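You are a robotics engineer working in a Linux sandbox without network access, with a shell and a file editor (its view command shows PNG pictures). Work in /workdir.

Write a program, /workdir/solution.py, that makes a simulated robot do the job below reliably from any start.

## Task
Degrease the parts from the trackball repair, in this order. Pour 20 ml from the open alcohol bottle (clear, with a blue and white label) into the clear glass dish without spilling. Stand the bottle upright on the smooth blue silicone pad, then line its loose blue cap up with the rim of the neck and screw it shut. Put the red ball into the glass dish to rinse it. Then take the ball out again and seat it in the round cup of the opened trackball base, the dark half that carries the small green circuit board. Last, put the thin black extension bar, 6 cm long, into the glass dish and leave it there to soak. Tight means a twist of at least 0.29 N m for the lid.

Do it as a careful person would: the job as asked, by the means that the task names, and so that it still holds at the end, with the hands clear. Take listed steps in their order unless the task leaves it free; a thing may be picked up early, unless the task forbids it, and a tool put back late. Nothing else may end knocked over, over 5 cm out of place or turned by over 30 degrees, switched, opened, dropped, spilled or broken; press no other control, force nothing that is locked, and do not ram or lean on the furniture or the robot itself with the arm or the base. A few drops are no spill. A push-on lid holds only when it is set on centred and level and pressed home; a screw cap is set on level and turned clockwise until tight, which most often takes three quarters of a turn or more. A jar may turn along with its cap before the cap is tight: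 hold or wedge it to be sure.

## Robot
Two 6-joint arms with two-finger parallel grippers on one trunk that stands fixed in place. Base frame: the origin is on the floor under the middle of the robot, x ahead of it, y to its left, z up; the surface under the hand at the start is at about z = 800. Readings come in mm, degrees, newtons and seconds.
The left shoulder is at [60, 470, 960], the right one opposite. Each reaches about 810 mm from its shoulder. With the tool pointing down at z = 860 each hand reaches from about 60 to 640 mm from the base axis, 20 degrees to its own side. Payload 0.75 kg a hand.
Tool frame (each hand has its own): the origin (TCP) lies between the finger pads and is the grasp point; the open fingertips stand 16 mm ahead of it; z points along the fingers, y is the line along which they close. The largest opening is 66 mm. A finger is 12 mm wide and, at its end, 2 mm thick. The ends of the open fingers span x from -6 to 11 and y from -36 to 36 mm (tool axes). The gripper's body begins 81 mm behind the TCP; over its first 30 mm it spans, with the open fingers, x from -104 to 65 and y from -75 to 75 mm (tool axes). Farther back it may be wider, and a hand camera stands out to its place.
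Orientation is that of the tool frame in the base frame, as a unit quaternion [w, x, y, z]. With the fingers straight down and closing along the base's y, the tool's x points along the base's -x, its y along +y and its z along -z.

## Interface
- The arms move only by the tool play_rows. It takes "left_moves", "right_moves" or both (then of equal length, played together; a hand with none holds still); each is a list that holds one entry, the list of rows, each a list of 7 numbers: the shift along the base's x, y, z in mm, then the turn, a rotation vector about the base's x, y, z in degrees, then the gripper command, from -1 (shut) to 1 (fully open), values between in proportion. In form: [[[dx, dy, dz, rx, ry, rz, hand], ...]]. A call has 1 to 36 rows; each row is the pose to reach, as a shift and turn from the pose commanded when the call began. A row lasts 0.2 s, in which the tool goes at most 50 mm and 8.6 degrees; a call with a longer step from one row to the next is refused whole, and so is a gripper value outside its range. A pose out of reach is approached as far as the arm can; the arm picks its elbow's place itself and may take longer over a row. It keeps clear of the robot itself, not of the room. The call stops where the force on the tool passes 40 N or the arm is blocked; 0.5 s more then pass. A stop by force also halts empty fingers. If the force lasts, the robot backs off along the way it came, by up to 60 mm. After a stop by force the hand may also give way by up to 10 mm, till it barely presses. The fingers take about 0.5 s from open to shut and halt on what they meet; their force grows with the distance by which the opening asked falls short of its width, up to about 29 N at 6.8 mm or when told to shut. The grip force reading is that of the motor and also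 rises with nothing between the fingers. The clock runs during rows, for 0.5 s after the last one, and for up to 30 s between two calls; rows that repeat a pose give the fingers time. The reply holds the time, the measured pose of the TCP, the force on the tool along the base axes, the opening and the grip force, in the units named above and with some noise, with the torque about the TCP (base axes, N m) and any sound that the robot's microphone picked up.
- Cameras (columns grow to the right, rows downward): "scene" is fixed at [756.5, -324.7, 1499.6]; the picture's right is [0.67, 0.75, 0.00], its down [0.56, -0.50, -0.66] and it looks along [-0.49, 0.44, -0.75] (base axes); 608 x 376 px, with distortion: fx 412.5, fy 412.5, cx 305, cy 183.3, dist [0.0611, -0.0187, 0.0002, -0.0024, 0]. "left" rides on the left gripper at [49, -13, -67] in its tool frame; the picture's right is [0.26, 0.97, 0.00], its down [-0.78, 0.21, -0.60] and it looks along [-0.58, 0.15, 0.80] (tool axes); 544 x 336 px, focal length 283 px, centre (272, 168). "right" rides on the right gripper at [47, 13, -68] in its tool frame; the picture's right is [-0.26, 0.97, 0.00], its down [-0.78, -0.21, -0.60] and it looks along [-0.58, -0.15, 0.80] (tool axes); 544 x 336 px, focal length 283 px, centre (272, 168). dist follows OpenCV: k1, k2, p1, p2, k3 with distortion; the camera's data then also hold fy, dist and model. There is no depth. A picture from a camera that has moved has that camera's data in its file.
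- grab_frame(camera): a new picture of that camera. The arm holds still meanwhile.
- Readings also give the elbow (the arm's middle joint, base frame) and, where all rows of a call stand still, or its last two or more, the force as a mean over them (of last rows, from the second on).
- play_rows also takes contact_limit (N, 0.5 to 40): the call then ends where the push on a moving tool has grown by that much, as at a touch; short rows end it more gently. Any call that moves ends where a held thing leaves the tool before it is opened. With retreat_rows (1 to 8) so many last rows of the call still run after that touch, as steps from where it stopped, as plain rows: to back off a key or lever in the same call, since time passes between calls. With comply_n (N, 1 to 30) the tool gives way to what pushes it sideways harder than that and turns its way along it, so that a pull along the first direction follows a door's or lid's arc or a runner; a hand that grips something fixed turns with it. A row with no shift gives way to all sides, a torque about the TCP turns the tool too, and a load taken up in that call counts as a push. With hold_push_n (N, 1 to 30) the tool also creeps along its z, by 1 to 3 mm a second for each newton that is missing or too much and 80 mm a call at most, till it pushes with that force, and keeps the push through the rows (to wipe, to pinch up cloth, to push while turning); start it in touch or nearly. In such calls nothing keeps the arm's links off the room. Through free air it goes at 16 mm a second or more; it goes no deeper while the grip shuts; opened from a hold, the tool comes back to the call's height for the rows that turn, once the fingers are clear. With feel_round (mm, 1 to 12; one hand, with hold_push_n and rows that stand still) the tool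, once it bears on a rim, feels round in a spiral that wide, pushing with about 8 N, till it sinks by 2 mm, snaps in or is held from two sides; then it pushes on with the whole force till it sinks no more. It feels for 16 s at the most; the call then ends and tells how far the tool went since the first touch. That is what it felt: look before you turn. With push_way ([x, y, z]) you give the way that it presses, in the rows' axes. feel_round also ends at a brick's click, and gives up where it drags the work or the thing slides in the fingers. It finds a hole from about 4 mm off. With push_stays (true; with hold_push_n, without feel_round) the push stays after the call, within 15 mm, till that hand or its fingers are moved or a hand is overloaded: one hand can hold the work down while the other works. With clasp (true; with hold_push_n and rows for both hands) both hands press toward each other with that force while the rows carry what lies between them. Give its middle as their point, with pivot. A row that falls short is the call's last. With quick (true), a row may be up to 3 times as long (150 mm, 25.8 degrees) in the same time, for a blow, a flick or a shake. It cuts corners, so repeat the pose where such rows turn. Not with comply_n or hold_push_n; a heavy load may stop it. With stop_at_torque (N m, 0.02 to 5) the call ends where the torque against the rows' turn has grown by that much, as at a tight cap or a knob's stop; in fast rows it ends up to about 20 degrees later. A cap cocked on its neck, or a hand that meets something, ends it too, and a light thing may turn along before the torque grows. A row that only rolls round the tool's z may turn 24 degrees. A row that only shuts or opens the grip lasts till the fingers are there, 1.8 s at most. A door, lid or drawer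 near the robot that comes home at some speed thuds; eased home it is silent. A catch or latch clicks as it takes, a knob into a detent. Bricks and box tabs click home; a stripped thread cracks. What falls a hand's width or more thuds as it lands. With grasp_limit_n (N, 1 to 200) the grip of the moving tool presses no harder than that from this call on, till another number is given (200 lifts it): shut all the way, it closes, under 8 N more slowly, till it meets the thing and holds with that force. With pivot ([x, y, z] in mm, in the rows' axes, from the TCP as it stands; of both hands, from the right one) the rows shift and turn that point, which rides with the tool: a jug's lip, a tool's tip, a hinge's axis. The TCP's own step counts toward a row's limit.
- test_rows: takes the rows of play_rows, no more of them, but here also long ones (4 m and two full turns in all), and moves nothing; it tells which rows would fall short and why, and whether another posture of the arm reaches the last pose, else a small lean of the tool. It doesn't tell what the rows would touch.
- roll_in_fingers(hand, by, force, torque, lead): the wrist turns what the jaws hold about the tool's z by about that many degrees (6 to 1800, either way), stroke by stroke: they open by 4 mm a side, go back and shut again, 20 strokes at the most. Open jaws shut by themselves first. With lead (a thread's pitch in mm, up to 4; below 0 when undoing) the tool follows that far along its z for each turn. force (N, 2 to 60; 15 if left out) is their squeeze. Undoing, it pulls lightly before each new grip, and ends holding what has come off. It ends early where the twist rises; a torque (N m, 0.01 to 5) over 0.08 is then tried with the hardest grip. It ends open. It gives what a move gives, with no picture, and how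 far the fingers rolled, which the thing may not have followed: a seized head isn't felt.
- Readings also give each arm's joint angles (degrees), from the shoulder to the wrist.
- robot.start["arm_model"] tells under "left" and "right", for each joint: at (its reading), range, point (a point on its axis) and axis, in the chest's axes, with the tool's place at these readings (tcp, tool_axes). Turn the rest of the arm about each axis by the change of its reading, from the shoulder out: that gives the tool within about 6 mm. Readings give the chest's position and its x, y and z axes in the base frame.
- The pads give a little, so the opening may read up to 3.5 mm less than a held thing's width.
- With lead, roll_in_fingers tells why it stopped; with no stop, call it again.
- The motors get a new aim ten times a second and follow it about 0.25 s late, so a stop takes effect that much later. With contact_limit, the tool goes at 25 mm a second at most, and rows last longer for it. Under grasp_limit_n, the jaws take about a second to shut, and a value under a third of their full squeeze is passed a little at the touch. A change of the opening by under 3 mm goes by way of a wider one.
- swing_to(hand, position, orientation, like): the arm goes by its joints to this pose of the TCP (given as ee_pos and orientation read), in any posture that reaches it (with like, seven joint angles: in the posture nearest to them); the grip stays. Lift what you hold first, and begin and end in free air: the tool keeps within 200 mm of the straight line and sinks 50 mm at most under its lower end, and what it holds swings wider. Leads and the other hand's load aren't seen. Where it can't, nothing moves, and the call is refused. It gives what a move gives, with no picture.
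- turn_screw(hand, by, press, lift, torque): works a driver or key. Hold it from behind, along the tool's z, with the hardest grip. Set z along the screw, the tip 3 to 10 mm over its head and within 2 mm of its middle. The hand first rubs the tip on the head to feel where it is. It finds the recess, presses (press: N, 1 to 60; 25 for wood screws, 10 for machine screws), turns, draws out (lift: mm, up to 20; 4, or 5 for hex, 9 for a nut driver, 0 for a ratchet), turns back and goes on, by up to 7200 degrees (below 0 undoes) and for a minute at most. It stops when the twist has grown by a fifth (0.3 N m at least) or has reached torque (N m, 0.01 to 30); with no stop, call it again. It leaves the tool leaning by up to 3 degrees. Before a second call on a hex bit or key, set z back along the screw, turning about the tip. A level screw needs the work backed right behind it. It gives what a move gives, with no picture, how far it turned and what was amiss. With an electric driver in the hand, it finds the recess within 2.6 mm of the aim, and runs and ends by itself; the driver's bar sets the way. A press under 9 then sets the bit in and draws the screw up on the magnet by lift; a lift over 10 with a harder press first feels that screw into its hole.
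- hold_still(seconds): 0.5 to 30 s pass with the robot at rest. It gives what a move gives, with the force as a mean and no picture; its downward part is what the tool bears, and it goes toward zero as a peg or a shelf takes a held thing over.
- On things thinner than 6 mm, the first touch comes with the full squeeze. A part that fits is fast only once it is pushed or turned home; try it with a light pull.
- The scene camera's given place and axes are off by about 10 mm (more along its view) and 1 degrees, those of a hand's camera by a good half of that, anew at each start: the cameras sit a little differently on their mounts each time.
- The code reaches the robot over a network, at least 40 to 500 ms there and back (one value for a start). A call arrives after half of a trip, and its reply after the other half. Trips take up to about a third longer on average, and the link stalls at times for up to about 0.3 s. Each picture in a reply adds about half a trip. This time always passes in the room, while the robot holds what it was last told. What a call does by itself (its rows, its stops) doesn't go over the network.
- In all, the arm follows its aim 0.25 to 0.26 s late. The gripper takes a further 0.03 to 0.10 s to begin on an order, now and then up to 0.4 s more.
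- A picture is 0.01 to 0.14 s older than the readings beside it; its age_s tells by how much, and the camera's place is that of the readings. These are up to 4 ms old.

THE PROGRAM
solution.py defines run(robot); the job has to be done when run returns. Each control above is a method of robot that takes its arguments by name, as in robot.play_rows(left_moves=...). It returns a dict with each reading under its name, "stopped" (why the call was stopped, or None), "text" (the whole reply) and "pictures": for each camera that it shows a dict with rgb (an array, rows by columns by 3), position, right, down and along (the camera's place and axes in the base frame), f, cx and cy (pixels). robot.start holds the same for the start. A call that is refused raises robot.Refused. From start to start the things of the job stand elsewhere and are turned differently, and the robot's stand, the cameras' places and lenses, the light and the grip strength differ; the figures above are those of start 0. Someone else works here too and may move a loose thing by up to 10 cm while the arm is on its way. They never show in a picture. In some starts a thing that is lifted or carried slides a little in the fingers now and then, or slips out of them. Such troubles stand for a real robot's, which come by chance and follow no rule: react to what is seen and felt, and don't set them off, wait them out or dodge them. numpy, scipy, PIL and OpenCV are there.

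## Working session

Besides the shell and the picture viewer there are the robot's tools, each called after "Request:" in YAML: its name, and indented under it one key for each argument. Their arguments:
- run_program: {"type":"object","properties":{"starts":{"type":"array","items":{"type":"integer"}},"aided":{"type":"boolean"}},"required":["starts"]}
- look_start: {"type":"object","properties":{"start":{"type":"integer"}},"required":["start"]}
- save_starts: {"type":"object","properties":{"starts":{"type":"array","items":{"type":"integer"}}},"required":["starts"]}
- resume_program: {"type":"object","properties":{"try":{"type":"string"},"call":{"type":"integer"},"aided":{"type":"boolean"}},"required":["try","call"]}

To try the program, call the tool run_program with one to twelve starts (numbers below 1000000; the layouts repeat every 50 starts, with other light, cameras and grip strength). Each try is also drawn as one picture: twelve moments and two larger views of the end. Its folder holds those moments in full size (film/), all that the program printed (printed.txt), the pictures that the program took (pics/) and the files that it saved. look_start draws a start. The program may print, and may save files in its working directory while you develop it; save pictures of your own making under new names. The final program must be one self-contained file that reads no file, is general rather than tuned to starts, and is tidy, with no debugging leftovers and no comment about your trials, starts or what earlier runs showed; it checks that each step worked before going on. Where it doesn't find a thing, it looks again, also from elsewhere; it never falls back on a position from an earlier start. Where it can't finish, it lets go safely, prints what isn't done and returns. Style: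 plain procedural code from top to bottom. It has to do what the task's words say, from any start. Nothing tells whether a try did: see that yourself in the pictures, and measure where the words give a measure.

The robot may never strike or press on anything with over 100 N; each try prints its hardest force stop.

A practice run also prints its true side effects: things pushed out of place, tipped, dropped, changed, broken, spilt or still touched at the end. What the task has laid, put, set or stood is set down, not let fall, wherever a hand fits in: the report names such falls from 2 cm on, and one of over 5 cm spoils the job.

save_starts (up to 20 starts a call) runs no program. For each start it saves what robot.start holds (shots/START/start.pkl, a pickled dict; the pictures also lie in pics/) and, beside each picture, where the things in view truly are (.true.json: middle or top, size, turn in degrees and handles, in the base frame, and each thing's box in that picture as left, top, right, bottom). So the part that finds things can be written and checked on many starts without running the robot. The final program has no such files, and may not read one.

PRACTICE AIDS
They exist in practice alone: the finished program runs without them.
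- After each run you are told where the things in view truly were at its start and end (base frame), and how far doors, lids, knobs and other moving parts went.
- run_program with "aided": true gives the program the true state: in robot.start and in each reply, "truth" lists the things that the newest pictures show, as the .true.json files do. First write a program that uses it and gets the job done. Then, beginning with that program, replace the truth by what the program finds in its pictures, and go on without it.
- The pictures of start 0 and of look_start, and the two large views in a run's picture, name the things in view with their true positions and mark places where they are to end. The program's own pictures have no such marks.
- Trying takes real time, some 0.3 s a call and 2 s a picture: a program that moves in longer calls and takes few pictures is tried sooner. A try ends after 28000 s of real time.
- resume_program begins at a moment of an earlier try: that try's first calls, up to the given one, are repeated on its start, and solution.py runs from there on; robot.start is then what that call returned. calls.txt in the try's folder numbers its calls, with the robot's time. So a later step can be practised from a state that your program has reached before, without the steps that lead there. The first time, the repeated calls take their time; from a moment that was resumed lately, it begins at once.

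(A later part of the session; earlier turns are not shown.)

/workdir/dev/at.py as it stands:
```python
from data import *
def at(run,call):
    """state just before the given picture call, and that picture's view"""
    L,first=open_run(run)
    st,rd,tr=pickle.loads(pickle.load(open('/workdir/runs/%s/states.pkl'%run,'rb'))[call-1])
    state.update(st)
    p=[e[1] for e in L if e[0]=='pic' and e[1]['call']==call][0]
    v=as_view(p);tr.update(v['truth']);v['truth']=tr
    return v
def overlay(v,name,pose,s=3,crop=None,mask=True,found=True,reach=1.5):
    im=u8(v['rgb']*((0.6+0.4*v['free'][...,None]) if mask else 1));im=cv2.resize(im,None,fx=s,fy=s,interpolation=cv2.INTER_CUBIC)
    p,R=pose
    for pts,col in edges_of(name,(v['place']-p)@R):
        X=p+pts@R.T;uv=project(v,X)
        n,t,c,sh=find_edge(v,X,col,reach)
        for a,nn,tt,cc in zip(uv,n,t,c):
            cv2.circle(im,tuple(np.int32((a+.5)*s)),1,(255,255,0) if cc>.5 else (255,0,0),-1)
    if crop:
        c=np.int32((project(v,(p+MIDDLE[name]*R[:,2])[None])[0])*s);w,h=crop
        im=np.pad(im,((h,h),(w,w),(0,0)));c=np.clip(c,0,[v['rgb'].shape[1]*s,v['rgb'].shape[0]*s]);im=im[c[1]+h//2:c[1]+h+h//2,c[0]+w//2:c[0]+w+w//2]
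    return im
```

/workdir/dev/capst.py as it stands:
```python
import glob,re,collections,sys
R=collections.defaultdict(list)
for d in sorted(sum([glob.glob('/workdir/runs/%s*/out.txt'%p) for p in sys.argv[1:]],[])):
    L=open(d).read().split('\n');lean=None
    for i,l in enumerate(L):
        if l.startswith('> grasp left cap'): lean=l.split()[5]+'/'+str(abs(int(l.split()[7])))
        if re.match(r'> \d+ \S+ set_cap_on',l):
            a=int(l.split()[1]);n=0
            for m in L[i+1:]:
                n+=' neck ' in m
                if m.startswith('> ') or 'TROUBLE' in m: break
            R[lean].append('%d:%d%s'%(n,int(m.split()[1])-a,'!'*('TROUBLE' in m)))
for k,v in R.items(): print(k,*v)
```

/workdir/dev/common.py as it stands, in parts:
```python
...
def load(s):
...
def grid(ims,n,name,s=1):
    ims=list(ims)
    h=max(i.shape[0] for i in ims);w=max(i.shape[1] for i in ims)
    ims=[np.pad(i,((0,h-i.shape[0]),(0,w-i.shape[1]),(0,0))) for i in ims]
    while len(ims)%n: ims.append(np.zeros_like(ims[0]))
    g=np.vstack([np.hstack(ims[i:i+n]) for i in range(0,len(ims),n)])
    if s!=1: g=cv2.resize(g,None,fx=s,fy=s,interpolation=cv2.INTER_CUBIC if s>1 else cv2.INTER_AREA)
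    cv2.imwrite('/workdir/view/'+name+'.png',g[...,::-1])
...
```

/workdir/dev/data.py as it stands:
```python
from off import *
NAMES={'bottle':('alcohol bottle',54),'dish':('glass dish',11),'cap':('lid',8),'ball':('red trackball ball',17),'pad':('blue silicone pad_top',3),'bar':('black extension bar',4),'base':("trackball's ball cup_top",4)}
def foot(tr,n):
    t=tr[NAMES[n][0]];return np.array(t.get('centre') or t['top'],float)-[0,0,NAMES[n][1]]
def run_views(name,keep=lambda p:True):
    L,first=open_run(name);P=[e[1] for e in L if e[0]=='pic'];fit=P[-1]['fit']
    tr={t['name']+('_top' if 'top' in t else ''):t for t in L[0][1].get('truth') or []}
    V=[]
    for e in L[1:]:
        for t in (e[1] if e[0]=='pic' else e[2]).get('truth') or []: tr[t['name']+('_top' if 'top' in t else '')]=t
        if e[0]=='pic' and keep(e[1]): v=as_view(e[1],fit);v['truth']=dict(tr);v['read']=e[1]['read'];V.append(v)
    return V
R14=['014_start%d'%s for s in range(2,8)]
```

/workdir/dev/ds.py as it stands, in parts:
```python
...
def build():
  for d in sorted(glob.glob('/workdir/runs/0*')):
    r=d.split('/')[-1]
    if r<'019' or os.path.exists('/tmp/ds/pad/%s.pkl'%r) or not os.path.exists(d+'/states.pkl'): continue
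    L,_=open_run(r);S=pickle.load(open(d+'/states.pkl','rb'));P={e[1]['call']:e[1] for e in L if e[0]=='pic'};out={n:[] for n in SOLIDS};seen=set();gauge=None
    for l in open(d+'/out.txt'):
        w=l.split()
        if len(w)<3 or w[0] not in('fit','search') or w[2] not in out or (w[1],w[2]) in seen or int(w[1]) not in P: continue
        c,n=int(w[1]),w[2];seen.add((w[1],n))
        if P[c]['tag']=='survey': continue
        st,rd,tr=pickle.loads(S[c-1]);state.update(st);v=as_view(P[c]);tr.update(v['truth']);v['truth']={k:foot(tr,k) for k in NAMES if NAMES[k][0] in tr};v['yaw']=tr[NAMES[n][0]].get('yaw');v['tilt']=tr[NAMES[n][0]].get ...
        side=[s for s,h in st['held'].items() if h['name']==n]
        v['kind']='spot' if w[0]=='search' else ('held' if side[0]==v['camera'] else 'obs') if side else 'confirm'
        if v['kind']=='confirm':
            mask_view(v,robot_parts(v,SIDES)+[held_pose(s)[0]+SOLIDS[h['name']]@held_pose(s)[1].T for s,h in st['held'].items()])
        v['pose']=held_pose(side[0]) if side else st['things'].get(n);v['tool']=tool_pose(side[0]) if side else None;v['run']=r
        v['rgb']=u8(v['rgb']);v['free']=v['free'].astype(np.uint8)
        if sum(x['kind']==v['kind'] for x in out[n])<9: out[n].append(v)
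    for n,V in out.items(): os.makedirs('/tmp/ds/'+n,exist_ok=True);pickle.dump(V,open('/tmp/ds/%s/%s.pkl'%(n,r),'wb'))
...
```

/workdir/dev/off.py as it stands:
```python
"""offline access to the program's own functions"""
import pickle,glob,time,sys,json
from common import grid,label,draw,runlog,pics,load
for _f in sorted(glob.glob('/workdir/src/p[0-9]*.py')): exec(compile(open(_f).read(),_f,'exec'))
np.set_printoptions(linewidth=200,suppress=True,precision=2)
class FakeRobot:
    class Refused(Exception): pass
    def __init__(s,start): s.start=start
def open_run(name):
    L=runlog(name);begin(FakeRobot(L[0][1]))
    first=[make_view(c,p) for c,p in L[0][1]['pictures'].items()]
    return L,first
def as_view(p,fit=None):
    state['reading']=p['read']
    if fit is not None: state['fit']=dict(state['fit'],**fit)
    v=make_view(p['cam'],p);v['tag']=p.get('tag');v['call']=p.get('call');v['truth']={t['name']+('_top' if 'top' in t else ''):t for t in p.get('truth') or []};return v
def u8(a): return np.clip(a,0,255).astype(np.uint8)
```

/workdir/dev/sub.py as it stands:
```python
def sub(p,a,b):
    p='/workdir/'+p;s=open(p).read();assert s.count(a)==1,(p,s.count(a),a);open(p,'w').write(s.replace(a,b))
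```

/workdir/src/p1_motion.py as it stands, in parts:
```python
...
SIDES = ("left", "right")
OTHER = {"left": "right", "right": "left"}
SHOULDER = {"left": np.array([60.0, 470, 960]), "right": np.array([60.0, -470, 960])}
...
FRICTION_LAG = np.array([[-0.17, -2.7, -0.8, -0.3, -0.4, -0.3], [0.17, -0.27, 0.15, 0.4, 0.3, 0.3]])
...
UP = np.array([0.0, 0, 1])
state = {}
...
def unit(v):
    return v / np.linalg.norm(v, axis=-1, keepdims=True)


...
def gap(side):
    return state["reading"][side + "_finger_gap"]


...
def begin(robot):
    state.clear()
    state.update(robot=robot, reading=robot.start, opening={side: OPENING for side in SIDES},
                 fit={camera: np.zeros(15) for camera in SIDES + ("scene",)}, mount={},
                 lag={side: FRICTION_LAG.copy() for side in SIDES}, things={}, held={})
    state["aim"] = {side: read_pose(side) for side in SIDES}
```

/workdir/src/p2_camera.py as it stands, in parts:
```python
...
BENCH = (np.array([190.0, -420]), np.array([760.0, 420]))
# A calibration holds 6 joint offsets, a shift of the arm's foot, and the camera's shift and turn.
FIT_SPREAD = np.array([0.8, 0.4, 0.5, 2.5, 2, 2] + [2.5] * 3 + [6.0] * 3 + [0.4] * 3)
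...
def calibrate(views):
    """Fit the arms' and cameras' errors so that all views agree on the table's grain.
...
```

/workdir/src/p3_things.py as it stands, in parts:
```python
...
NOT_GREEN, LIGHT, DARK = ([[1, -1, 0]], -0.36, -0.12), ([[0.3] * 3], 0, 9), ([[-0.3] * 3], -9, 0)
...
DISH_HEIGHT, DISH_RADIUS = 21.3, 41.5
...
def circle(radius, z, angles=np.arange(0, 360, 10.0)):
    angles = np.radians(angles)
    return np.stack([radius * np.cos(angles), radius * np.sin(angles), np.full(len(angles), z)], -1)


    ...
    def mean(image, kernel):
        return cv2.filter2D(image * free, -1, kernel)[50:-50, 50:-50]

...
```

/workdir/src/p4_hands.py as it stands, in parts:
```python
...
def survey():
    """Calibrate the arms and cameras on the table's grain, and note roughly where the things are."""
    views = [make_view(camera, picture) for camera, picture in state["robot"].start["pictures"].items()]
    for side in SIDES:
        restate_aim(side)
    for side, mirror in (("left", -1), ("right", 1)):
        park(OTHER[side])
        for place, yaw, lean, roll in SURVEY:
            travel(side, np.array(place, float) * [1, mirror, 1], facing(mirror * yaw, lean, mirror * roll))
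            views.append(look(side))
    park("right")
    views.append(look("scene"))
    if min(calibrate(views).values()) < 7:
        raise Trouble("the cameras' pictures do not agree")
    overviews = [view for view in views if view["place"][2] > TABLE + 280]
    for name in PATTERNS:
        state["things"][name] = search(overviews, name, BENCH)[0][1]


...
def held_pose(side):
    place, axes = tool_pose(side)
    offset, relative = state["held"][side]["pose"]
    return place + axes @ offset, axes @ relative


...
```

```bash
cd /workdir/dev && python s.py 032; python capst.py 032; grep -h ' neck ' ../runs/032_start118/out.txt | cut -c1-130; grep -h ' neck ' ../runs/0[23]*/out.txt | grep -o 'sup [0-9.]*' | awk '{print $2}' | sort -n | tr '\n' ' '; echo; sed -n '/take_bottle/,/Poured/p' ../runs/032_start139/out.txt | grep -v 'sup 0.[01].*err.*[0-9][0-9]\.[0-9]\|search' | head -48 | cut -c1-170
```

```text
== 032_start106 Poured 20.5 ml. The job is done.  78.96 kin 79.89
== 032_start117 Poured 22.2 ml. The job is done.  78.95 kin 78.89
== 032_start118 Poured 20.8 ml. The job is done.  79.24 kin 79.03
   TROUBLE 216 set_cap_on the neck cannot be seen under the cap <= fit 216 neck l moved [-1.5 0.7 0.0] sup 0.03 vis 0.48 err [-5.5 -3.7 -1.5] T 1
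   repeats [('set_cap_on the neck cannot be ', 2)]
   moved: 468 carry trackball base [1 3 0]
== 032_start126 Poured 20.2 ml. The job is done.  79.37 kin 79.15
== 032_start132 Poured 21.9 ml. The job is done.  78.52 kin 78.99
== 032_start139 Poured 19.1 ml. The job is done.  79.51 kin 78.60
   TROUBLE 80 tip_out the dish is no longer where it was <= fit 80 dish l moved [0.4 -0.3 0.2] sup 0.35 vis 0.68 err [3.2 1.0 0.2] T 0
   TROUBLE 129 take_bottle the bottle slid in the fingers <= fit 129 bottle r moved [-0.2 3.8 1.8] tilt 8.2 sup 0.00 vis 0.68 err [2.8 6.2 19.1] T 0
   TROUBLE 156 take_bottle the bottle is no longer where it was <= fit 156 bottle r moved [0.8 -1.6 -0.2] sup 0.04 vis 0.63 err [1.8 -1.9 1.2] T 0
8/0 1:13 2:6! 2:6! 1:19 1:16 1:13
22/30 1:19 1:16
  fit 216 neck l [401.5 172.3 855.5] moved [-1.5 0.7 0.0] tilt 0.0 sup 0.03 vis 0.48 err [-5.5 -3.7 -1.5] T 1
  TROUBLE 216 set_cap_on the neck cannot be seen under the cap
  TROUBLE 216 screw_cap the neck cannot be seen under the cap
  fit 281 neck l [403.0 174.3 855.6] moved [-1.0 1.2 0.0] tilt 0.0 sup 0.13 vis 0.57 err [-5.0 -2.7 -1.4] T 1
  TROUBLE 281 set_cap_on the neck cannot be seen under the cap
  TROUBLE 281 screw_cap the neck cannot be seen under the cap
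  fit 345 neck l [409.0 174.5 856.1] moved [2.5 1.0 0.0] tilt 0.0 sup 0.94 vis 0.43 err [-0.0 -2.5 -0.9] T 1
0.03 0.13 0.40 0.41 0.44 0.45 0.47 0.48 0.50 0.51 0.53 0.55 0.56 0.59 0.59 0.60 0.60 0.60 0.66 0.69 0.69 0.70 0.70 0.71 0.73 0.75 0.76 0.77 0.77 0.78 0.79 0.79 0.80 0.80 0.80 0.80 0.80 0.81 0.81 0.81 0.81 0.82 0.82 0.83 0.83 0.83 0.85 0.85 0.86 0.87 0.87 0.87 0.87 0.87 0.87 0.88 0.88 0.88 0.88 0.89 0.89 0.89 0.90 0.90 0.91 0.92 0.92 0.93 0.94 0.94 0.94 0.94 0.96 0.97 0.97 1.00 1.00 
> 59 144.8 take_bottle
  fit 62 bottle r [299.1 -3.0 855.3] moved [0.4 0.3 -0.2] tilt 0.0 sup 0.31 vis 1.00 err [1.1 -0.0 1.3] T 0
> grasp right bottle lean 72 swing 30
  fit 65 bottle r [300.6 -1.9 853.1] moved [1.5 1.1 -2.1] tilt 0.0 sup 0.26 vis 0.64 err [2.6 1.1 -0.9] T 0
  fit 67 bottle r [300.8 -1.4 853.0] moved [0.2 0.5 -0.1] tilt 0.0 sup 0.28 vis 0.55 err [2.8 1.6 -1.0] T 0
  @ 69  right [301.5 -0.6 857.0] err [2.3 2.5 -2.3] [0.1 0.3 0.0] q [50 35 113 118 53 -154] lag [0.19 -0.38 -0.47 0.31 -0.18 -0.06] F [-4.8 -8.0 5.6] M [0.29 0.09 0.17] g
    bottle[298 -3 854]/0/117.0
  fit 71 bottle r [299.2 -1.2 880.3] moved [-0.7 -0.3 -0.0] tilt 0.2 sup 0.22 vis 0.57 err [2.2 0.8 -0.7] T 0
  fit 71 bottle r [299.1 -0.2 880.3] moved [-0.3 -9.1 -2.1] tilt 2.1 sup 0.29 vis 0.57 err [2.1 1.8 -0.7] T 0
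  fit 71 bottle r [299.1 -0.0 883.9] moved [-0.7 -2.2 -5.9] tilt 2.8 sup 0.04 vis 0.57 err [2.1 2.0 2.9] T 0
  fit 71 bottle r [299.3 -0.7 886.1] moved [-1.0 6.8 -1.7] tilt 1.4 sup 0.00 vis 0.56 err [2.3 1.3 5.1] T 0
  fit 71 bottle r [299.2 -1.4 880.4] moved [-1.1 9.2 2.1] tilt 0.4 sup 0.22 vis 0.57 err [2.2 0.6 -0.6] T 0
  fit 71 bottle r [299.4 -1.6 857.8] moved [-0.4 -0.7 -4.6] tilt 3.9 sup 0.27 vis 0.66 err [2.4 0.4 -23.2] T 0
  fit 71 bottle r [299.4 -1.3 858.9] moved [-0.4 -0.3 5.5] tilt 3.2 sup 0.22 vis 0.61 err [2.4 0.7 -22.1] T 0
> 71 167.2 tip_out
  fit 80 dish l [416.2 -32.0 811.2] moved [0.4 -0.3 0.2] tilt 0.0 sup 0.35 vis 0.68 err [3.2 1.0 0.2] T 0
  TROUBLE 80 tip_out the dish is no longer where it was
  TROUBLE 80 pour the dish is no longer where it was
> 80 184.7 clear_hands
> 83 191.6 put_back right
> 83 191.6 stand_bottle
  fit 90 bottle r [301.5 -2.2 894.9] moved [0.5 -1.0 -0.3] tilt 1.3 sup 0.22 vis 0.56 err [2.5 0.8 -1.1] T 1
  fit 90 bottle r [301.1 2.2 893.3] moved [0.5 -6.3 -4.2] tilt 8.3 sup 0.10 vis 0.59 err [2.1 5.2 -2.7] T 1
  fit 90 bottle r [301.5 -0.1 901.9] moved [0.4 -1.7 -2.8] tilt 3.0 sup 0.03 vis 0.58 err [2.5 2.9 5.9] T 1
  fit 90 bottle r [301.5 -0.9 903.3] moved [0.0 7.2 0.9] tilt 1.7 sup 0.00 vis 0.58 err [2.5 2.1 7.3] T 1
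  fit 90 bottle r [301.6 -2.3 894.9] moved [0.1 8.6 2.1] tilt 1.4 sup 0.20 vis 0.56 err [2.6 0.7 -1.1] T 1
  fit 90 bottle r [301.6 -1.8 872.7] moved [0.5 -0.4 -4.5] tilt 4.4 sup 0.26 vis 0.65 err [2.6 1.2 -23.3] T 1
  fit 90 bottle r [301.6 -1.7 873.5] moved [0.5 -0.3 5.4] tilt 2.1 sup 0.20 vis 0.61 err [2.6 1.3 -22.5] T 1
  fit 91 bottle r [301.4 -2.2 872.0] moved [-0.2 -0.4 -0.7] tilt 5.5 sup 0.29 vis 0.66 err [2.4 0.8 -24.0] T 1
  fit 91 bottle r [301.3 -1.5 873.1] moved [0.2 -9.4 -1.9] tilt 0.5 sup 0.27 vis 0.63 err [2.3 1.5 -22.9] T 1
  fit 91 bottle r [301.4 -3.0 888.9] moved [-0.6 5.6 9.0] tilt 3.4 sup 0.01 vis 0.57 err [2.4 -0.0 -7.1] T 1
  fit 91 bottle r [302.8 -8.6 867.7] moved [0.8 2.8 -2.6] tilt 7.7 sup 0.28 vis 0.63 err [3.8 -5.6 -28.3] T 1
  fit 91 bottle r [301.4 -2.5 894.5] moved [-0.1 0.6 3.9] tilt 1.7 sup 0.23 vis 0.56 err [2.4 0.5 -1.5] T 1
  @ 94  right [300.2 1.8 878.1] q [50 30 113 113 48 -146] lag [0.12 -0.23 0.16 0.53 0.68 -0.67] F [1.5 1.6 5.3] M [-0.42 -0.18 -0.16] gap 40.5
< release bottle[297 -1 875]/3/117.0 -> bottle[295 -4 854]/0/117.0
> 102 221.8 pour
> 102 221.8 measure_fill
  fit 105 bottle r [296.6 -4.3 855.3] moved [-0.7 -0.7 -0.2] tilt 0.0 sup 0.31 vis 1.00 err [1.6 -0.3 1.3] T 0
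  fit 108 bottle r [296.5 -3.9 854.1] moved [-0.1 0.4 -1.2] tilt 0.0 sup 0.21 vis 1.00 err [1.5 0.1 0.1] T 0
  fit 111 bottle r [297.6 -3.6 853.1] moved [1.1 0.3 -1.0] tilt 0.0 sup 0.40 vis 1.00 err [2.6 0.4 -0.9] T 0
< measure_fill 77.7233164090767
  fit 114 pad r [423.3 201.0 803.1] moved [-0.0 2.0 0.1] tilt 0.0 sup 0.80 vis 1.00 err [3.3 1.0 0.1] T None
  fit 117 dish r [415.7 -31.8 811.0] moved [-0.1 -0.1 0.0] tilt 0.0 sup 0.93 vis 1.00 err [2.7 1.2 0.0] T 0
> 117 249.8 take_bottle
  fit 120 bottle r [296.6 -4.3 855.0] moved [1.0 -0.7 -0.5] tilt 0.0 sup 0.30 vis 1.00 err [1.6 -0.3 1.0] T 0
> grasp right bottle lean 72 swing 30
  fit 123 bottle r [297.9 -4.3 852.8] moved [1.3 -0.0 -2.2] tilt 0.0 sup 0.29 vis 0.62 err [2.9 -0.3 -1.2] T 0
  fit 125 bottle r [298.3 -2.6 852.9] moved [0.4 1.7 0.1] tilt 0.0 sup 0.25 vis 0.59 err [3.3 1.4 -1.1] T 0
```

```bash
cd /workdir/dev && cat ../src/p3_things.py | sed -n 1,175p; sed -n 80,112p ../src/p2_camera.py; python - <<'EOF'
from at import *
ims=[]
for run,c,name,side in (('032_start139',71,'bottle','right'),('032_start139',156,'bottle',None),('032_start139',80,'dish',None),('032_start118',216,'neck','right')):
    v=at(run,c);pose=held_pose(side) if side else state['things'][name]
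    ims.append(overlay(v,name,pose,2,crop=(640,560),mask=False))
grid(ims,2,'a')
EOF
```

```text
# ---------------------------------------------------------------- the things

# A colour is the least of some mixes of log red, green and blue, and counts between two bounds.
BLUE, RED = ([[0, -1, 1], [-1, 1, 0]], 0.04, 1), ([[1, -1.5, 0.5]], 0.12, 0.5)
NOT_GREEN, LIGHT, DARK = ([[1, -1, 0]], -0.36, -0.12), ([[0.3] * 3], 0, 9), ([[-0.3] * 3], -9, 0)
BLACK = ([[8, -8, 0], [0, -0.5, 0]], -2.8, -1.6)
BOTTLE_HEIGHT, BOTTLE_RADIUS, NECK_RADIUS = 108.0, 22.2, 11.1
BAND = (56.3, 65.7)
DISH_HEIGHT, DISH_RADIUS = 21.3, 41.5
CAP_HEIGHT, CAP_RADIUS = 16.0, 14.0
BALL_RADIUS, BAR_RADIUS = 17.0, 3.7
CUP_FLOOR = 4.0


def circle(radius, z, angles=np.arange(0, 360, 10.0)):
    angles = np.radians(angles)
    return np.stack([radius * np.cos(angles), radius * np.sin(angles), np.full(len(angles), z)], -1)


def spaced(corners, count, spans=None):
    """Evenly spaced points along a chain of corners."""
    run = np.r_[0, np.cumsum(length(np.diff(corners, axis=0)) if spans is None else spans)]
    stops = (np.arange(count) + 0.5) / count * run[-1]
    return np.stack([np.interp(stops, run, part) for part in np.transpose(corners)], -1)


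def outline(points, eye, count=48):
    """The outline of a convex solid as seen from eye, running anticlockwise."""
    ahead = unit(points.mean(0) - eye)
    right = unit(np.cross(ahead, [0.01, 0.02, 1]))
    seen = (points - eye) @ np.array([right, np.cross(right, ahead), ahead]).T
    hull = cv2.convexHull((1000 * seen[:, :2] / seen[:, 2:]).astype(np.float32), returnPoints=False)[:, 0]
    loop = points[np.r_[hull, hull[0]]]
    return spaced(loop, count, length(np.cross(np.diff(loop, axis=0), ahead)))


def flanks(curve, inset, outset):
    """Points inside and outside a level curve that runs anticlockwise."""
    inward = np.cross(UP, unit(np.gradient(curve, axis=0)))
    return curve + inset * inward, curve - outset * inward


# Each thing's origin is under its middle; that of the trackball base is under its cup.
BALL = np.vstack([circle(BALL_RADIUS * np.sin(a), BALL_RADIUS * (1 - np.cos(a))) for a in np.linspace(0, np.pi, 19)])
CAP = np.vstack([circle(CAP_RADIUS, 0), circle(CAP_RADIUS, CAP_HEIGHT)])
COLLAR = np.vstack([circle(14, 91), circle(14, 92.6)])
HEEL = np.vstack([circle(18.5, 0), circle(20.8, 1.5), circle(21.7, 4), circle(21.7, 14)])
PAD = box((-60, 60), (-75, 75), (0, 3))
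ROD = np.vstack([circle(2.8, -30), circle(BAR_RADIUS, -24), circle(BAR_RADIUS, 24), circle(2.8, 30)])
BAR = ROD @ about_y(90) + BAR_RADIUS * UP
BASE_EDGE = [(38, 44), (30, 49), (21, 51.5), (18, 50), (10.5, 36), (-8.5, 21.5), (-18.5, 11), (-23.5, 0.5),
             (-24, -6.5), (-22, -13), (-17.5, -20.5), (-5, -30.5), (-1.5, -35.5), (0, -44), (-2, -55), (-2, -68),
             (0, -74), (5, -79), (10, -82), (23, -83), (33, -80), (46, -70), (60, -54)]
BASE = spaced(np.array([(x, y, 5) for x, y in BASE_EDGE]), 60)
SOLIDS = {"bottle": np.vstack([circle(BOTTLE_RADIUS if z < 80 else CAP_RADIUS, z) for z in range(0, 116, 19)]),
          "dish": circle(DISH_RADIUS, DISH_HEIGHT), "pad": PAD, "cap": CAP, "ball": BALL, "base": BASE + 5 * UP,
          "bar": BAR}
MIDDLE = {"bottle": 58.0, "dish": 10.0, "pad": 3.0, "cap": CAP_HEIGHT / 2, "ball": BALL_RADIUS, "base": 5.0,
          "bar": BAR_RADIUS, "neck": 100.0}
FOOT = {"bottle": TABLE + 1.5, "dish": TABLE, "pad": TABLE, "cap": TABLE, "ball": TABLE + 5, "base": MAT, "bar": MAT}
YAWS = {"pad": range(0, 180, 6), "base": range(0, 360, 6), "bar": range(0, 180, 5)}
# Pairs of points with more of a colour at the first than at the second.
PATTERNS = {
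    "bottle": [(BLUE, circle(22, 61), circle(22, 46)), (BLUE, circle(22, 61), circle(22, 73)),
               (BLUE, circle(13, 92), circle(19, 92))],
    "dish": [(LIGHT, circle(DISH_RADIUS, DISH_HEIGHT), circle(r, DISH_HEIGHT)) for r in (36.5, 46.5)],
    "pad": [(BLUE, *flanks(outline(PAD, 1000 * UP), 6, 6))],
    "cap": [(BLUE, circle(9, 14), circle(24, 10))],
    "ball": [(RED, circle(11, 20), circle(28, 20))],
    "base": [(NOT_GREEN, *flanks(BASE, 4, 4)), (LIGHT, circle(42, 11, np.arange(-10, 70, 5)), circle(14, 14)[:32:2])]}


def tube_sides(eye, radius, heights):
    flank = np.degrees(np.arccos(min(radius / length(eye[:2]), 0.9)))
    feet = circle(radius, 0, heading_of(eye) + np.array([-flank, flank]))
    return [(foot + heights[:, None] * UP, None) for foot in feet]


def edges_of(name, eye):
    """The curves that a thing shows to an eye, each with the colour on its left (None: any edge)."""
    if name == "bottle":
        arc = heading_of(eye) + np.linspace(-62, 62, 14)
        heel = outline(HEEL, eye, 70)
        heel = np.roll(heel, -heel[:, 2].argmax(), 0)
        return [(outline(COLLAR, eye, 30), BLUE), (circle(NECK_RADIUS, BOTTLE_HEIGHT)[::2], None),
                (heel[heel[:, 2] < 13.5], None),
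                (circle(BOTTLE_RADIUS, BAND[0], arc), BLUE), (circle(BOTTLE_RADIUS, BAND[1], arc[::-1]), BLUE),
                *tube_sides(eye, BOTTLE_RADIUS, np.linspace(17, 65, 22)),
                *tube_sides(eye, NECK_RADIUS, np.linspace(96, 107, 8))]
    if name == "neck":
        return [(outline(COLLAR, eye, 60), BLUE), (circle(NECK_RADIUS - 0.4, BOTTLE_HEIGHT), None)]
    if name == "dish":
        return [(circle(DISH_RADIUS + 1.6, DISH_HEIGHT), LIGHT), (circle(DISH_RADIUS - 1.6, DISH_HEIGHT), DARK)]
    if name == "base":
        inner, outer = flanks(BASE, 0.5, 0.5)
        return [(BASE[((outer - inner) * unit(eye - BASE)).sum(1) > -0.35], NOT_GREEN)]
    return [(outline(SOLIDS[name], eye, 64), {"pad": BLUE, "cap": BLUE, "ball": RED, "bar": BLACK}[name])]


def tint(rgb, colour):
    mixes, low, high = colour
    return np.float32(np.clip((np.log(rgb + 10) @ np.transpose(mixes)).min(-1), low, high))


def contrasts(view, pairs, yaws, area, foot, step):
    """For each turn and each place in an area, how well pairs of points match and what share of them shows."""
    colour, *ends = pairs
    rim = 110 // step
    grain = 0.4 * step * view["focal"][0] / (view["place"][2] - TABLE + 60)
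    image = tint(blur(view["rgb"], grain), colour)
    layers, totals = [], []
    for points in ends:
        pixels = project(view, plane((area[0] - rim * step, area[1] + rim * step), foot + points[:, 2].mean(), step))
        layers.append(np.where(sample(view["free"], pixels) > 0.99, sample(image, pixels), np.nan))
    for yaw in yaws:
        inner, outer = (np.array([layer[i:i - 2 * rim, j:j - 2 * rim]
                                  for i, j, _ in np.int32(points @ about_z(-yaw) / step + rim + 0.5)])
                        for layer, points in zip(layers, ends))
        steps = np.tanh((inner - outer) / 0.1)
        totals.append([np.nansum(steps, 0), np.isfinite(steps).sum(0)])
    return np.float32(totals).swapaxes(0, 1) / len(ends[0])


def bar_likeness(view, yaws, area):
    """Like contrasts, mm by mm: how well the picture's narrow dark streaks, glints left out, correlate with a bar."""
    def mean(image, kernel):
        return cv2.filter2D(image * free, -1, kernel)[50:-50, 50:-50]

    pixels = project(view, plane((area[0] - 50, area[1] + 50), MAT + 3, 1.0))
    free = np.float32(sample(view["free"], pixels) > 0.99)
    dark = np.log(sample(view["rgb"], pixels)[..., 1] + 10)
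    for operation, width in ((cv2.MORPH_OPEN, 7), (cv2.MORPH_BLACKHAT, 15)):
        dark = cv2.morphologyEx(dark, operation, cv2.getStructuringElement(cv2.MORPH_ELLIPSE, (width, width)))
    totals = []
    for yaw in yaws:
        x, y, _ = np.moveaxis(abs(plane(([-45, -45], [46, 46]), 0, 1) @ about_z(yaw)), -1, 0)
        weight = np.float32((x < 44) * (y < 11) * (1 + 3 * (x > 33) * (y < 4)))
        weight /= weight.sum()
        shape = blur((x < 29) & (y < 3.9), 1)
        shape /= np.sqrt((weight * shape**2).sum() - (weight * shape).sum()**2)
        shown = mean(free, weight) + 1e-3
        level = mean(dark, weight) / shown
        spread = np.sqrt(np.maximum(mean(dark**2, weight) / shown - level**2, 0.01))
        likeness = (mean(dark, weight * shape) - level * mean(free, weight * shape)) / spread
        totals.append([(shown > 0.8) * likeness, shown])
    return np.float32(totals).swapaxes(0, 1)


def ground(view, place):
    """The point of the bench under a place, be it on the green mat or on the bare table."""
    green = tint(sample(view["rgb"], project(view, place + circle(12, 0))), NOT_GREEN) < -0.2
    return at_height(place, MAT if green.mean() > 0.3 else TABLE)


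def search(views, name, area, count=3):
    """The poses in an area at which the views best match a thing's looks, with their scores."""
    yaws = YAWS.get(name, [0])
    if name == "bar":
        step = 1
        matched, shown = sum(bar_likeness(view, yaws, area) for view in views)
    else:
        step = 4 if name in YAWS and area is BENCH else 2
        matched, shown = sum(contrasts(view, pairs, yaws, area, FOOT[name], step)
                             for view in views for pairs in PATTERNS[name]) / len(PATTERNS[name])
    scores = matched / np.maximum(shown, np.sqrt(len(views)))
    best, wide = [], max(12, 24 // step)
    for _ in range(count):
        k, i, j = np.unravel_index(scores.argmax(), scores.shape)
        best.append((scores[k, i, j], (at_height(area[0] + [i * step, j * step], FOOT[name]), about_z(yaws[k]))))
        scores[:, max(i - wide, 0):i + wide + 1, max(j - wide, 0):j + wide + 1] = -1
    return best


def place_view(view, margin=5):
    """Give a view its calibrated pose, and mask the robot in it."""
    view["place"], view["axes"] = camera_pose(view, state["fit"][view["camera"]])
    return mask_view(view, robot_parts(view, SIDES), margin)


def make_view(camera, picture):
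    place = np.array(picture["position"], float)
    axes = Rotation.from_matrix(np.array([picture["right"], picture["down"], picture["along"]], float).T).as_matrix()
    joints = {side: read_joints(side) for side in SIDES}
    if camera in SIDES:
        tool, tool_axes = read_pose(camera)
        mount, mount_axes = state["mount"].setdefault(camera, (tool_axes.T @ (place - tool), tool_axes.T @ axes))
        tool_axes = axes @ mount_axes.T
        joints[camera] = joints_near(camera, place - tool_axes @ mount, tool_axes, joints[camera])
    return place_view({
        "camera": camera, "rgb": np.array(picture["rgb"], np.float32), "given": (place, axes), "joints": joints,
        "gaps": {side: gap(side) for side in SIDES}, "distortion": picture.get("dist"),
        "focal": np.array([picture["f"], picture.get("fy", picture["f"])]),
        "centre": np.array([picture["cx"], picture["cy"]]) - 0.5})


def look(camera):
    return make_view(camera, order("grab_frame", camera=camera)["pictures"][camera])


def plane(area, z, step):
    """A grid of points over a level area (low corner, high corner); rows run along x."""
    x, y = np.meshgrid(np.arange(area[0][0], area[1][0], step), np.arange(area[0][1], area[1][1], step), indexing="ij")
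    return np.stack([x, y, np.full(x.shape, z)], -1)


def blur(image, sigma):
```

View /workdir/view/a.png

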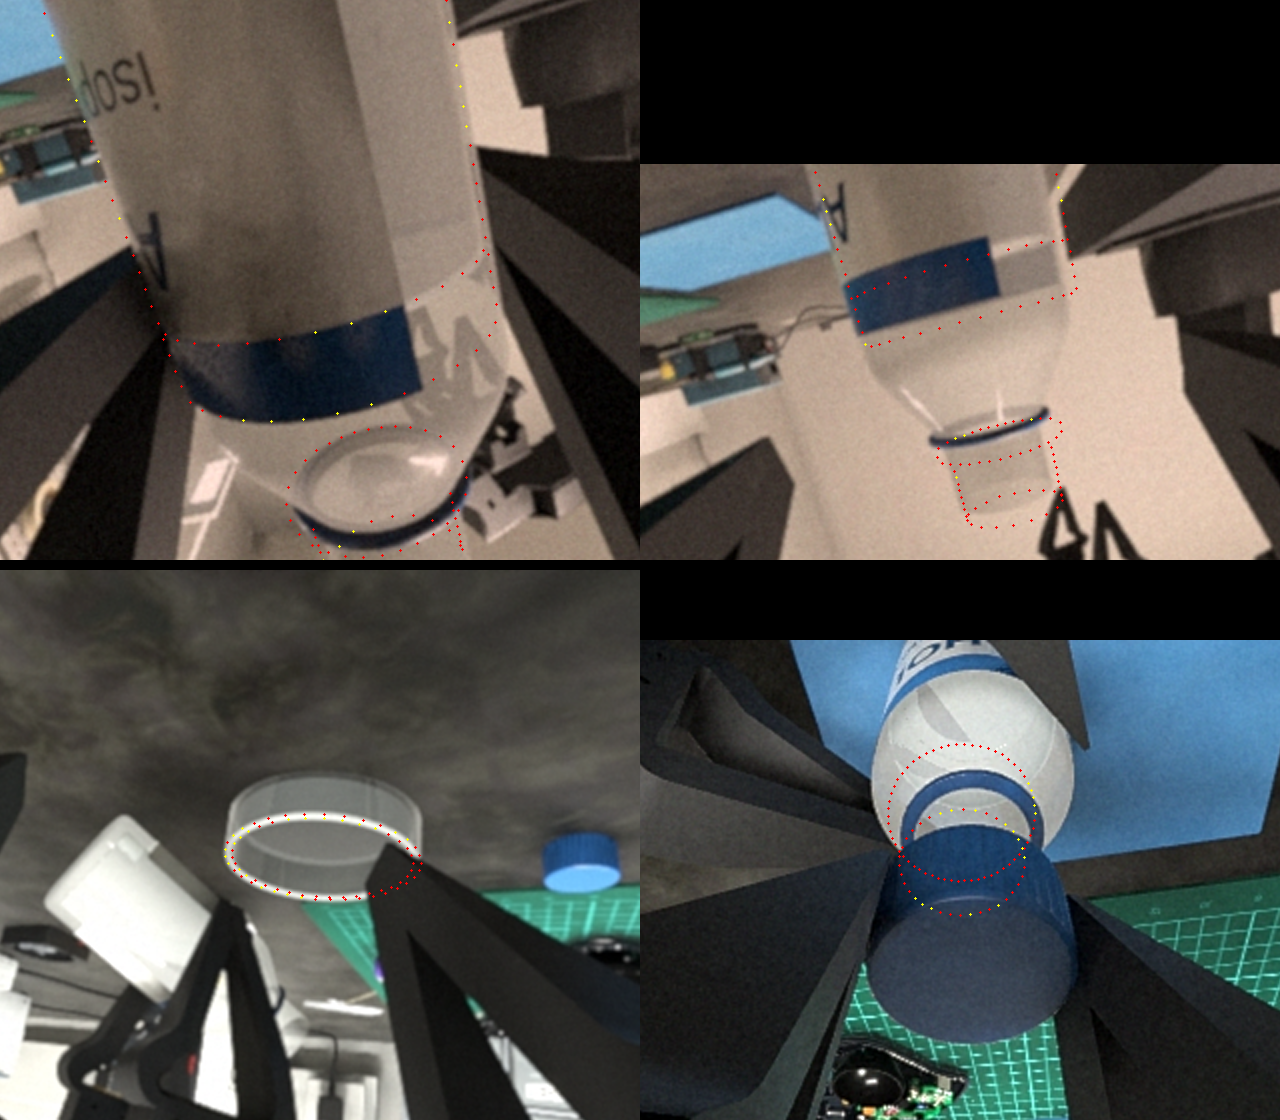

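```bash
cd /workdir/dev && sed -n 176,232p ../src/p3_things.py; cat ds.py ev.py | cut -c1-220; cat > wb.py <<'EOF'
from off import *
out=[]
for d in sorted(glob.glob('/workdir/runs/02[4-8]*/log.pkl')+glob.glob('/workdir/runs/03*/log.pkl')):
    L=pickle.load(open(d,'rb'));S=pickle.load(open(d.replace('log.pkl','states.pkl'),'rb'))
    if min(S)>0 or len(S)<100: continue
    P=[e[1] for e in L if e[0]=='pic'];st=pickle.loads(S[60])[0]
    for cam in ('left','right','scene'):
        ims=[np.log(p['rgb'][::4,::4].reshape(-1,3)+10.) for p in P if p['cam']==cam and p['call']<48]
        A=np.vstack(ims);c=A-A[:,[1]]
        pad=(c[:,2]-np.median(c[:,2])>0.15)&(c[:,0]-np.median(c[:,0])<-0.2)&(A[:,1]>4.5)
        mat=(c[:,2]-np.median(c[:,2])<-0.05)&(c[:,0]-np.median(c[:,0])<-0.4)
        out.append(np.r_[np.median(c,0)[[0,2]],np.median(A[:,1]),np.median(c[pad],0)[[0,2]],np.median(c[mat],0)[[0,2]]])
        if '032_start1' in d and cam!='scene': print(d[14:26],cam,out[-1])
O=np.array(out);print(len(O),'mean',O.mean(0),'\nstd',O.std(0),'\nmin',O.min(0),'\nmax',O.max(0));print(np.corrcoef(O.T)[:2])
for a,b in((0,3),(1,4),(0,5),(1,6)): k=np.polyfit(O[:,a],O[:,b],1);print(k,(O[:,b]-np.polyval(k,O[:,a])).std().round(3))
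EOF
python wb.py
```

```text
def find_edge(view, points, colour, reach):
    """Search across a curve for a step with more of a colour on its left (None: any step).

    Returns the pixel normals, where the step lies along them, how clear it is (0 to 1), and what shows.
    """
    pixels = project(view, points)
    normals = unit(np.gradient(pixels, axis=0) + 1e-9)[:, ::-1] * [-1, 1]
    reach = np.clip(reach * view["focal"][0] / length(points.mean(0) - view["place"]), 1.5, 40)
    steps = np.arange(-reach - 3, reach + 3.1, 0.5)
    lines = pixels[:, None] + steps[:, None] * normals[:, None]
    rgb = sample(view["rgb"], lines)
    change = 3.5 * length(gaussian_filter1d(rgb, 1.8, axis=1, order=1))
    if colour is not None:
        change *= np.clip(-70 * gaussian_filter1d(tint(rgb, colour), 3, axis=1, order=1), 0, 1)
    free = sample(view["free"], lines) > 0.99
    merit = np.where(free & (abs(steps) <= reach), change * (1 - 0.5 * (steps / reach)**2), -1)
    best = merit[:, 1:-1].argmax(1) + 1
    rows = np.arange(len(points))
    before, top, after = (change[rows, best + k] for k in (-1, 0, 1))
    offsets = steps[best] + np.clip(0.25 * (after - before) / np.maximum(2 * top - before - after, 1e-6), -0.3, 0.3)
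    clear = np.clip((top / (rgb.mean((1, 2)) + 30) - 0.04) / 0.08, 0, 1) * (top >= np.maximum(before, after))
    return normals, (pixels * normals).sum(1) + offsets, clear * free[rows, best], free[:, len(steps) // 2]


def fit_pose(view, name, pose, spread, frame=np.eye(3), reaches=(6, 3, 1.5, 1.5)):
    """Move a thing's pose, within a spread of shift and turn in a frame, until its edges lie on those seen.

    Returns the pose, the share of the visible coloured edges that were found, and the share that was visible.
    The glossy ball looks smaller against a bright ground, so the size of its outline is left free.
    """
    def moved(x):
        axes = turn(frame @ (x[3:6] * spread[3:])) @ pose[1]
        return pose[0] + frame @ (x[:3] * spread[:3]) + MIDDLE[name] * (pose[1] - axes)[:, 2], axes

    def placing(x):
        place, axes = moved(x)
        growth = 0.1 * x[6] * (name == "ball")
        return lambda points: place + (points + growth * (points - MIDDLE[name] * UP)) @ axes.T

    def misses(x):
        placed = placing(x)
        return np.concatenate([(project(view, placed(points)) * normals).sum(1) - target
                               for points, _, normals, target, _, _ in found])

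    x = np.zeros(7)
    for reach in reaches:
        place, axes = moved(x)
        found = [(points, colour, *find_edge(view, placing(x)(points), colour, reach))
                 for points, colour in edges_of(name, (view["place"] - place) @ axes)]
        clear, shown = (np.concatenate([curve[k] for curve in found]) for k in (4, 5))
        for tolerance in (reach, reach / 2):
            weight = clear / np.hypot(tolerance, misses(x))
            x = least_squares(lambda y: np.r_[misses(y) * weight, y], x, max_nfev=4).x
    telling = shown & np.concatenate([np.full(len(curve[0]), curve[1] is not None) for curve in found])
    return moved(x), clear[telling & (abs(misses(x)) < 2.5)].sum() / max(telling.sum(), 1), shown.mean()
"""dataset of the views in which each thing was fitted: /tmp/ds/<name>/<run>.pkl"""
from at import *
import os,re
def build():
  for d in sorted(glob.glob('/workdir/runs/0*')):
    r=d.split('/')[-1]
    if r<'019' or os.path.exists('/tmp/ds/pad/%s.pkl'%r) or not os.path.exists(d+'/states.pkl'): continue
    L,_=open_run(r);S=pickle.load(open(d+'/states.pkl','rb'));P={e[1]['call']:e[1] for e in L if e[0]=='pic'};out={n:[] for n in SOLIDS};seen=set();gauge=None
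    for l in open(d+'/out.txt'):
        w=l.split()
        if len(w)<3 or w[0] not in('fit','search') or w[2] not in out or (w[1],w[2]) in seen or int(w[1]) not in P: continue
        c,n=int(w[1]),w[2];seen.add((w[1],n))
        if P[c]['tag']=='survey': continue
        st,rd,tr=pickle.loads(S[c-1]);state.update(st);v=as_view(P[c]);tr.update(v['truth']);v['truth']={k:foot(tr,k) for k in NAMES if NAMES[k][0] in tr};v['yaw']=tr[NAMES[n][0]].get('yaw');v['tilt']=tr[NAMES[n][0]].get
        side=[s for s,h in st['held'].items() if h['name']==n]
        v['kind']='spot' if w[0]=='search' else ('held' if side[0]==v['camera'] else 'obs') if side else 'confirm'
        if v['kind']=='confirm':
            mask_view(v,robot_parts(v,SIDES)+[held_pose(s)[0]+SOLIDS[h['name']]@held_pose(s)[1].T for s,h in st['held'].items()])
        v['pose']=held_pose(side[0]) if side else st['things'].get(n);v['tool']=tool_pose(side[0]) if side else None;v['run']=r
        v['rgb']=u8(v['rgb']);v['free']=v['free'].astype(np.uint8)
        if sum(x['kind']==v['kind'] for x in out[n])<9: out[n].append(v)
    for n,V in out.items(): os.makedirs('/tmp/ds/'+n,exist_ok=True);pickle.dump(V,open('/tmp/ds/%s/%s.pkl'%(n,r),'wb'))
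def views(n,kind,run='*'):
    for f in sorted(glob.glob('/tmp/ds/%s/%s.pkl'%(n,run))):
        for v in pickle.load(open(f,'rb')):
            if v['kind'] in kind: yield dict(v,rgb=np.float32(v['rgb']),free=np.float32(v['free']))
def visible(v,n):
    c=v['truth'][n];return np.mean(np.concatenate([sample(v['free'],project(v,c+p@about_z(90*(n=='bar')).T)) for p,_ in edges_of(n,v['place']-c)]))
pc=lambda x,q=(0,5,50):np.percentile(x,q).round(2)
if __name__=='__main__': build()
"""ev.py names: support of true and of displaced poses"""
from ds import *
import off
rng=np.random.default_rng(0)
for n in sys.argv[1:]:
    for kind in ('spot','confirm','held','obs'):
        o=[];tags=[]
        for v in views(n,[kind]):
            c=v['truth'][n]
            if kind=='spot':
                if visible(v,n)<.8 or v['camera']=='scene': continue
                s,p=search([v],n,(c[:2]-16,c[:2]+16))[0];args=([8,8,1,0,0,8],)
            else: s,p=1,v['pose'];args=([3,3,3 if n=='ball' else .5,0,0,3],) if kind=='confirm' else ([5,1.5,5,.7,8,.7],v['tool'][1],(7,4,2,1.5))
            q,sup,sh=fit_pose(v,n,p,*args)
            if length(grip_point(n,p)-c-NAMES[n][1]*UP)>16: continue
            d=circle(rng.uniform(25,70),0,[rng.uniform(0,360)])[0] if kind in('spot','confirm') else p[1][:,0 if n=='bar' else 2]*rng.choice([-1,1])*rng.uniform(15,25)
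            w,ws,wsh=fit_pose(v,n,(p[0]+d,p[1]),*args)
            o.append([s,sup,sh,ws*(length(w[0]-q[0])>6)*(wsh>.15),*(grip_point(n,q)-grip_point(n,p))]);tags.append('%s:%d'%(v['run'].replace('_start','/'),v['call']))
        if o:
            o=np.array(o);print(n,kind,len(o),'score',pc(o[:,0]),'sup',pc(o[:,1]),'vis',pc(o[:,2]),'wrong',pc(o[:,3],(90,98,100)),'moved',o[:,4:].std(0).round(1),[tags[k] for k in o[:,1].argsort()[:3]])
032_start106 left [-0.01 -0.03  4.28 -0.48  0.28 -0.8  -0.14]
032_start106 right [ 0.02 -0.04  4.28 -0.46  0.26 -0.68 -0.14]
032_start117 left [-0.01 -0.04  4.23 -0.47  0.27 -0.85 -0.16]
032_start117 right [-0.02 -0.05  4.2  -0.49  0.27 -0.76 -0.14]
032_start118 left [ 0.01 -0.07  4.37 -0.45  0.25 -0.78 -0.18]
032_start118 right [ 0.05 -0.07  4.25 -0.4   0.2  -0.61 -0.17]
032_start126 left [ 0.03 -0.05  4.3  -0.43  0.26 -0.8  -0.15]
032_start126 right [ 0.01 -0.06  4.38 -0.44  0.17 -0.75 -0.15]
032_start132 left [-0.02 -0.05  4.32 -0.46  0.24 -0.85 -0.17]
032_start132 right [ 0.   -0.05  4.33 -0.45  0.22 -0.73 -0.13]
032_start139 left [ 0.   -0.06  4.41 -0.45  0.25 -0.78 -0.15]
032_start139 right [ 0.13 -0.11  4.29 -0.31  0.15 -0.59 -0.19]
120 mean [ 0.01 -0.06  4.38 -0.43  0.23 -0.71 -0.16] 
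std [0.03 0.02 0.12 0.04 0.03 0.09 0.02] 
min [-0.05 -0.11  4.13 -0.5   0.15 -0.87 -0.22] 
max [ 0.13 -0.01  4.86 -0.31  0.29 -0.44 -0.1 ]
[[ 1.   -0.8  -0.02  0.88 -0.53  0.39 -0.61]
 [-0.8   1.    0.15 -0.65  0.62 -0.15  0.85]]
[ 1.06 -0.45] 0.018
[0.95 0.29] 0.026
[ 1.15 -0.73] 0.083
[ 0.89 -0.11] 0.012
```

```bash
cd /workdir/dev && python - <<'EOF'
from sub import sub
P='src/p2_camera.py'
sub(P,'''# A calibration holds''','''BENCH_COLOUR = np.array([1.01, 1, 0.935])
# A calibration holds''')
sub(P,'''        "camera": camera, "rgb": np.array(picture["rgb"], np.float32), "given": (place, axes), "joints": joints,
        "gaps": {side: gap(side) for side in SIDES}, "distortion": picture.get("dist"),
''','''        "camera": camera, "rgb": np.float32(picture["rgb"] * state["gains"][camera]), "given": (place, axes),
        "joints": joints, "gaps": {side: gap(side) for side in SIDES}, "distortion": picture.get("dist"),
''')
sub(P,'''def plane(area, z, step):''','''def balance_colours(views):
    """Take out each camera's colour cast, given views that mostly show the bare bench."""
    for camera, gains in state["gains"].items():
        own = [view["rgb"] for view in views if view["camera"] == camera]
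        colours = np.vstack(own)[::4, ::4].reshape(-1, 3) + 1
        gain = BENCH_COLOUR / np.median(colours / colours[:, [1]], 0)
        for values in (gains, *own):
            values *= gain


def plane(area, z, step):''')
sub('src/p1_motion.py','''                 fit={camera: np.zeros(15) for camera in SIDES + ("scene",)}, mount={},
                 lag={side: FRICTION_LAG.copy() for side in SIDES}, things={}, held={})''','''                 fit={camera: np.zeros(15) for camera in CAMERAS}, gains={camera: np.ones(3) for camera in CAMERAS},
                 lag={side: FRICTION_LAG.copy() for side in SIDES}, mount={}, things={}, held={})''')
sub('src/p1_motion.py','''OTHER = {''','''CAMERAS = ("left", "right", "scene")
OTHER = {''')
sub('src/p4_hands.py','''    if min(calibrate(views)''','''    balance_colours(views)
    if min(calibrate(views)''')
sub('src/p3_things.py','''        return [(circle(DISH_RADIUS + 1.6, DISH_HEIGHT), LIGHT), (circle(DISH_RADIUS - 1.6, DISH_HEIGHT), DARK)]
''','''        rim = circle(DISH_RADIUS, DISH_HEIGHT)
        outward = 1.6 * unit(np.cross(np.cross(UP, rim), eye - rim))
        return [(rim + outward, LIGHT), (rim - outward, DARK)]
''')
sub('dev/off.py','''    return L,first
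''','''    balance_colours(first+[dict(camera=e[1]['cam'],rgb=np.float32(e[1]['rgb'])) for e in L[:48] if e[0]=='pic'])
    return L,first
''')
EOF
df -h /tmp /workdir | tail -2; du -sh /tmp/ds; rm -rf /tmp/ds; (time python ds.py) 2>&1 | grep real; nproc; for n in bottle dish cap ball base pad bar; do python ev.py $n > /tmp/ev_$n.txt & done; wait; cat /tmp/ev_*.txt
```

```text
/dev/vda        252G   13G   69G  16% /
/dev/vda        252G   13G   69G  16% /
1.8G	/tmp/ds
real	0m22.025s
2
ball spot 130 score [0.86 1.   1.  ] sup [0.45 0.73 0.91] vis [1. 1. 1.] wrong [0.02 0.05 0.05] moved [1.9 1.8 0. ] ['019/8:384', '022/20:399', '020/12:261']
ball confirm 115 score [1. 1. 1.] sup [0.7  0.75 0.89] vis [1. 1. 1.] wrong [0.02 0.05 0.13] moved [0.9 1.7 0.4] ['021/4:414', '021/4:372', '019/5:290']
ball held 57 score [1. 1. 1.] sup [0.44 0.61 0.77] vis [0.48 0.53 0.64] wrong [0.55 0.9  0.95] moved [0.6 0.9 0.6] ['019/8:332', '019/8:338', '022/22:305']
bar spot 49 score [0.88 0.91 0.94] sup [0.27 0.33 0.69] vis [1. 1. 1.] wrong [0.22 0.29 0.38] moved [1.  0.8 0.2] ['021/16:345', '022/2:324', '021/16:326']
bar confirm 57 score [1. 1. 1.] sup [0.44 0.57 0.72] vis [0.72 0.82 1.  ] wrong [0.15 0.36 0.42] moved [1.4 0.7 0.2] ['020/10:296', '020/10:298', '020/12:339']
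bar held 51 score [1. 1. 1.] sup [0.38 0.45 0.57] vis [0.28 0.3  0.36] wrong [0.65 0.72 0.73] moved [2.6 1.5 1.5] ['021/17:474', '019/5:388', '021/4:527']
base spot 46 score [0.77 0.81 0.93] sup [0.42 0.47 0.64] vis [1. 1. 1.] wrong [0.17 0.21 0.31] moved [1.9 1.3 0.2] ['022/23:283', '022/2:312', '021/16:287']
base confirm 24 score [1. 1. 1.] sup [0.46 0.53 0.67] vis [0.32 0.57 1.  ] wrong [0.18 0.31 0.35] moved [1.4 1.3 0.3] ['022/20:383', '020/3:315', '021/6:334']
bottle spot 208 score [0.25 0.29 0.4 ] sup [0.33 0.41 0.67] vis [1. 1. 1.] wrong [0.05 0.09 0.26] moved [0.8 1.1 0.8] ['019/5:210', '019/5:128', '022/20:332']
bottle confirm 250 score [1. 1. 1.] sup [0.   0.31 0.52] vis [0.09 0.6  1.  ] wrong [0.13 0.28 0.5 ] moved [0.8 0.8 0.7] ['020/19:117', '020/19:165', '020/19:129']
bottle held 235 score [1. 1. 1.] sup [0.27 0.34 0.51] vis [0.27 0.39 0.58] wrong [0.22 0.27 0.33] moved [0.7 0.8 1. ] ['022/20:167', '022/20:77', '022/20:80']
bottle obs 204 score [1. 1. 1.] sup [0.   0.19 0.43] vis [0.33 0.46 0.59] wrong [0.02 0.12 0.25] moved [0.7 0.8 1.1] ['020/18:84', '020/18:90', '020/18:87']
cap spot 26 score [0.83 0.91 0.99] sup [0.41 0.41 0.52] vis [1. 1. 1.] wrong [0.   0.05 0.08] moved [3.3 2.4 0.1] ['019/5:134', '020/10:139', '022/2:177']
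dish spot 164 score [0.78 0.95 1.  ] sup [0.72 0.81 0.94] vis [0.81 1.   1.  ] wrong [0.1  0.14 0.18] moved [0.5 0.6 0.3] ['022/20:405', '021/19:307', '022/19:321']
dish confirm 99 score [1. 1. 1.] sup [0.06 0.58 0.75] vis [0.22 0.25 0.6 ] wrong [0.14 0.24 0.27] moved [0.5 0.7 0.2] ['019/5:483', '019/5:513', '020/12:271']
pad spot 62 score [0.48 0.71 0.97] sup [0.38 0.66 0.92] vis [0.95 1.   1.  ] wrong [0.35 0.42 0.47] moved [1.9 1.5 0.8] ['021/15:248', '022/20:56', '022/23:157']Traceback (most recent call last):
  File "/workdir/dev/ev.py", line 14, in <module>
    q,sup,sh=fit_pose(v,n,p,*args)
             ~~~~~~~~^^^^^^^^^^^^^
  File "/workdir/src/p3_things.py", line 224, in fit_pose
    place, axes = moved(x)
                  ~~~~~^^^
  File "/workdir/src/p3_things.py", line 209, in moved
    axes = turn(frame @ (x[3:6] * spread[3:])) @ pose[1]
                                                 ~~~~^^^
TypeError: 'NoneType' object is not subscriptable
```

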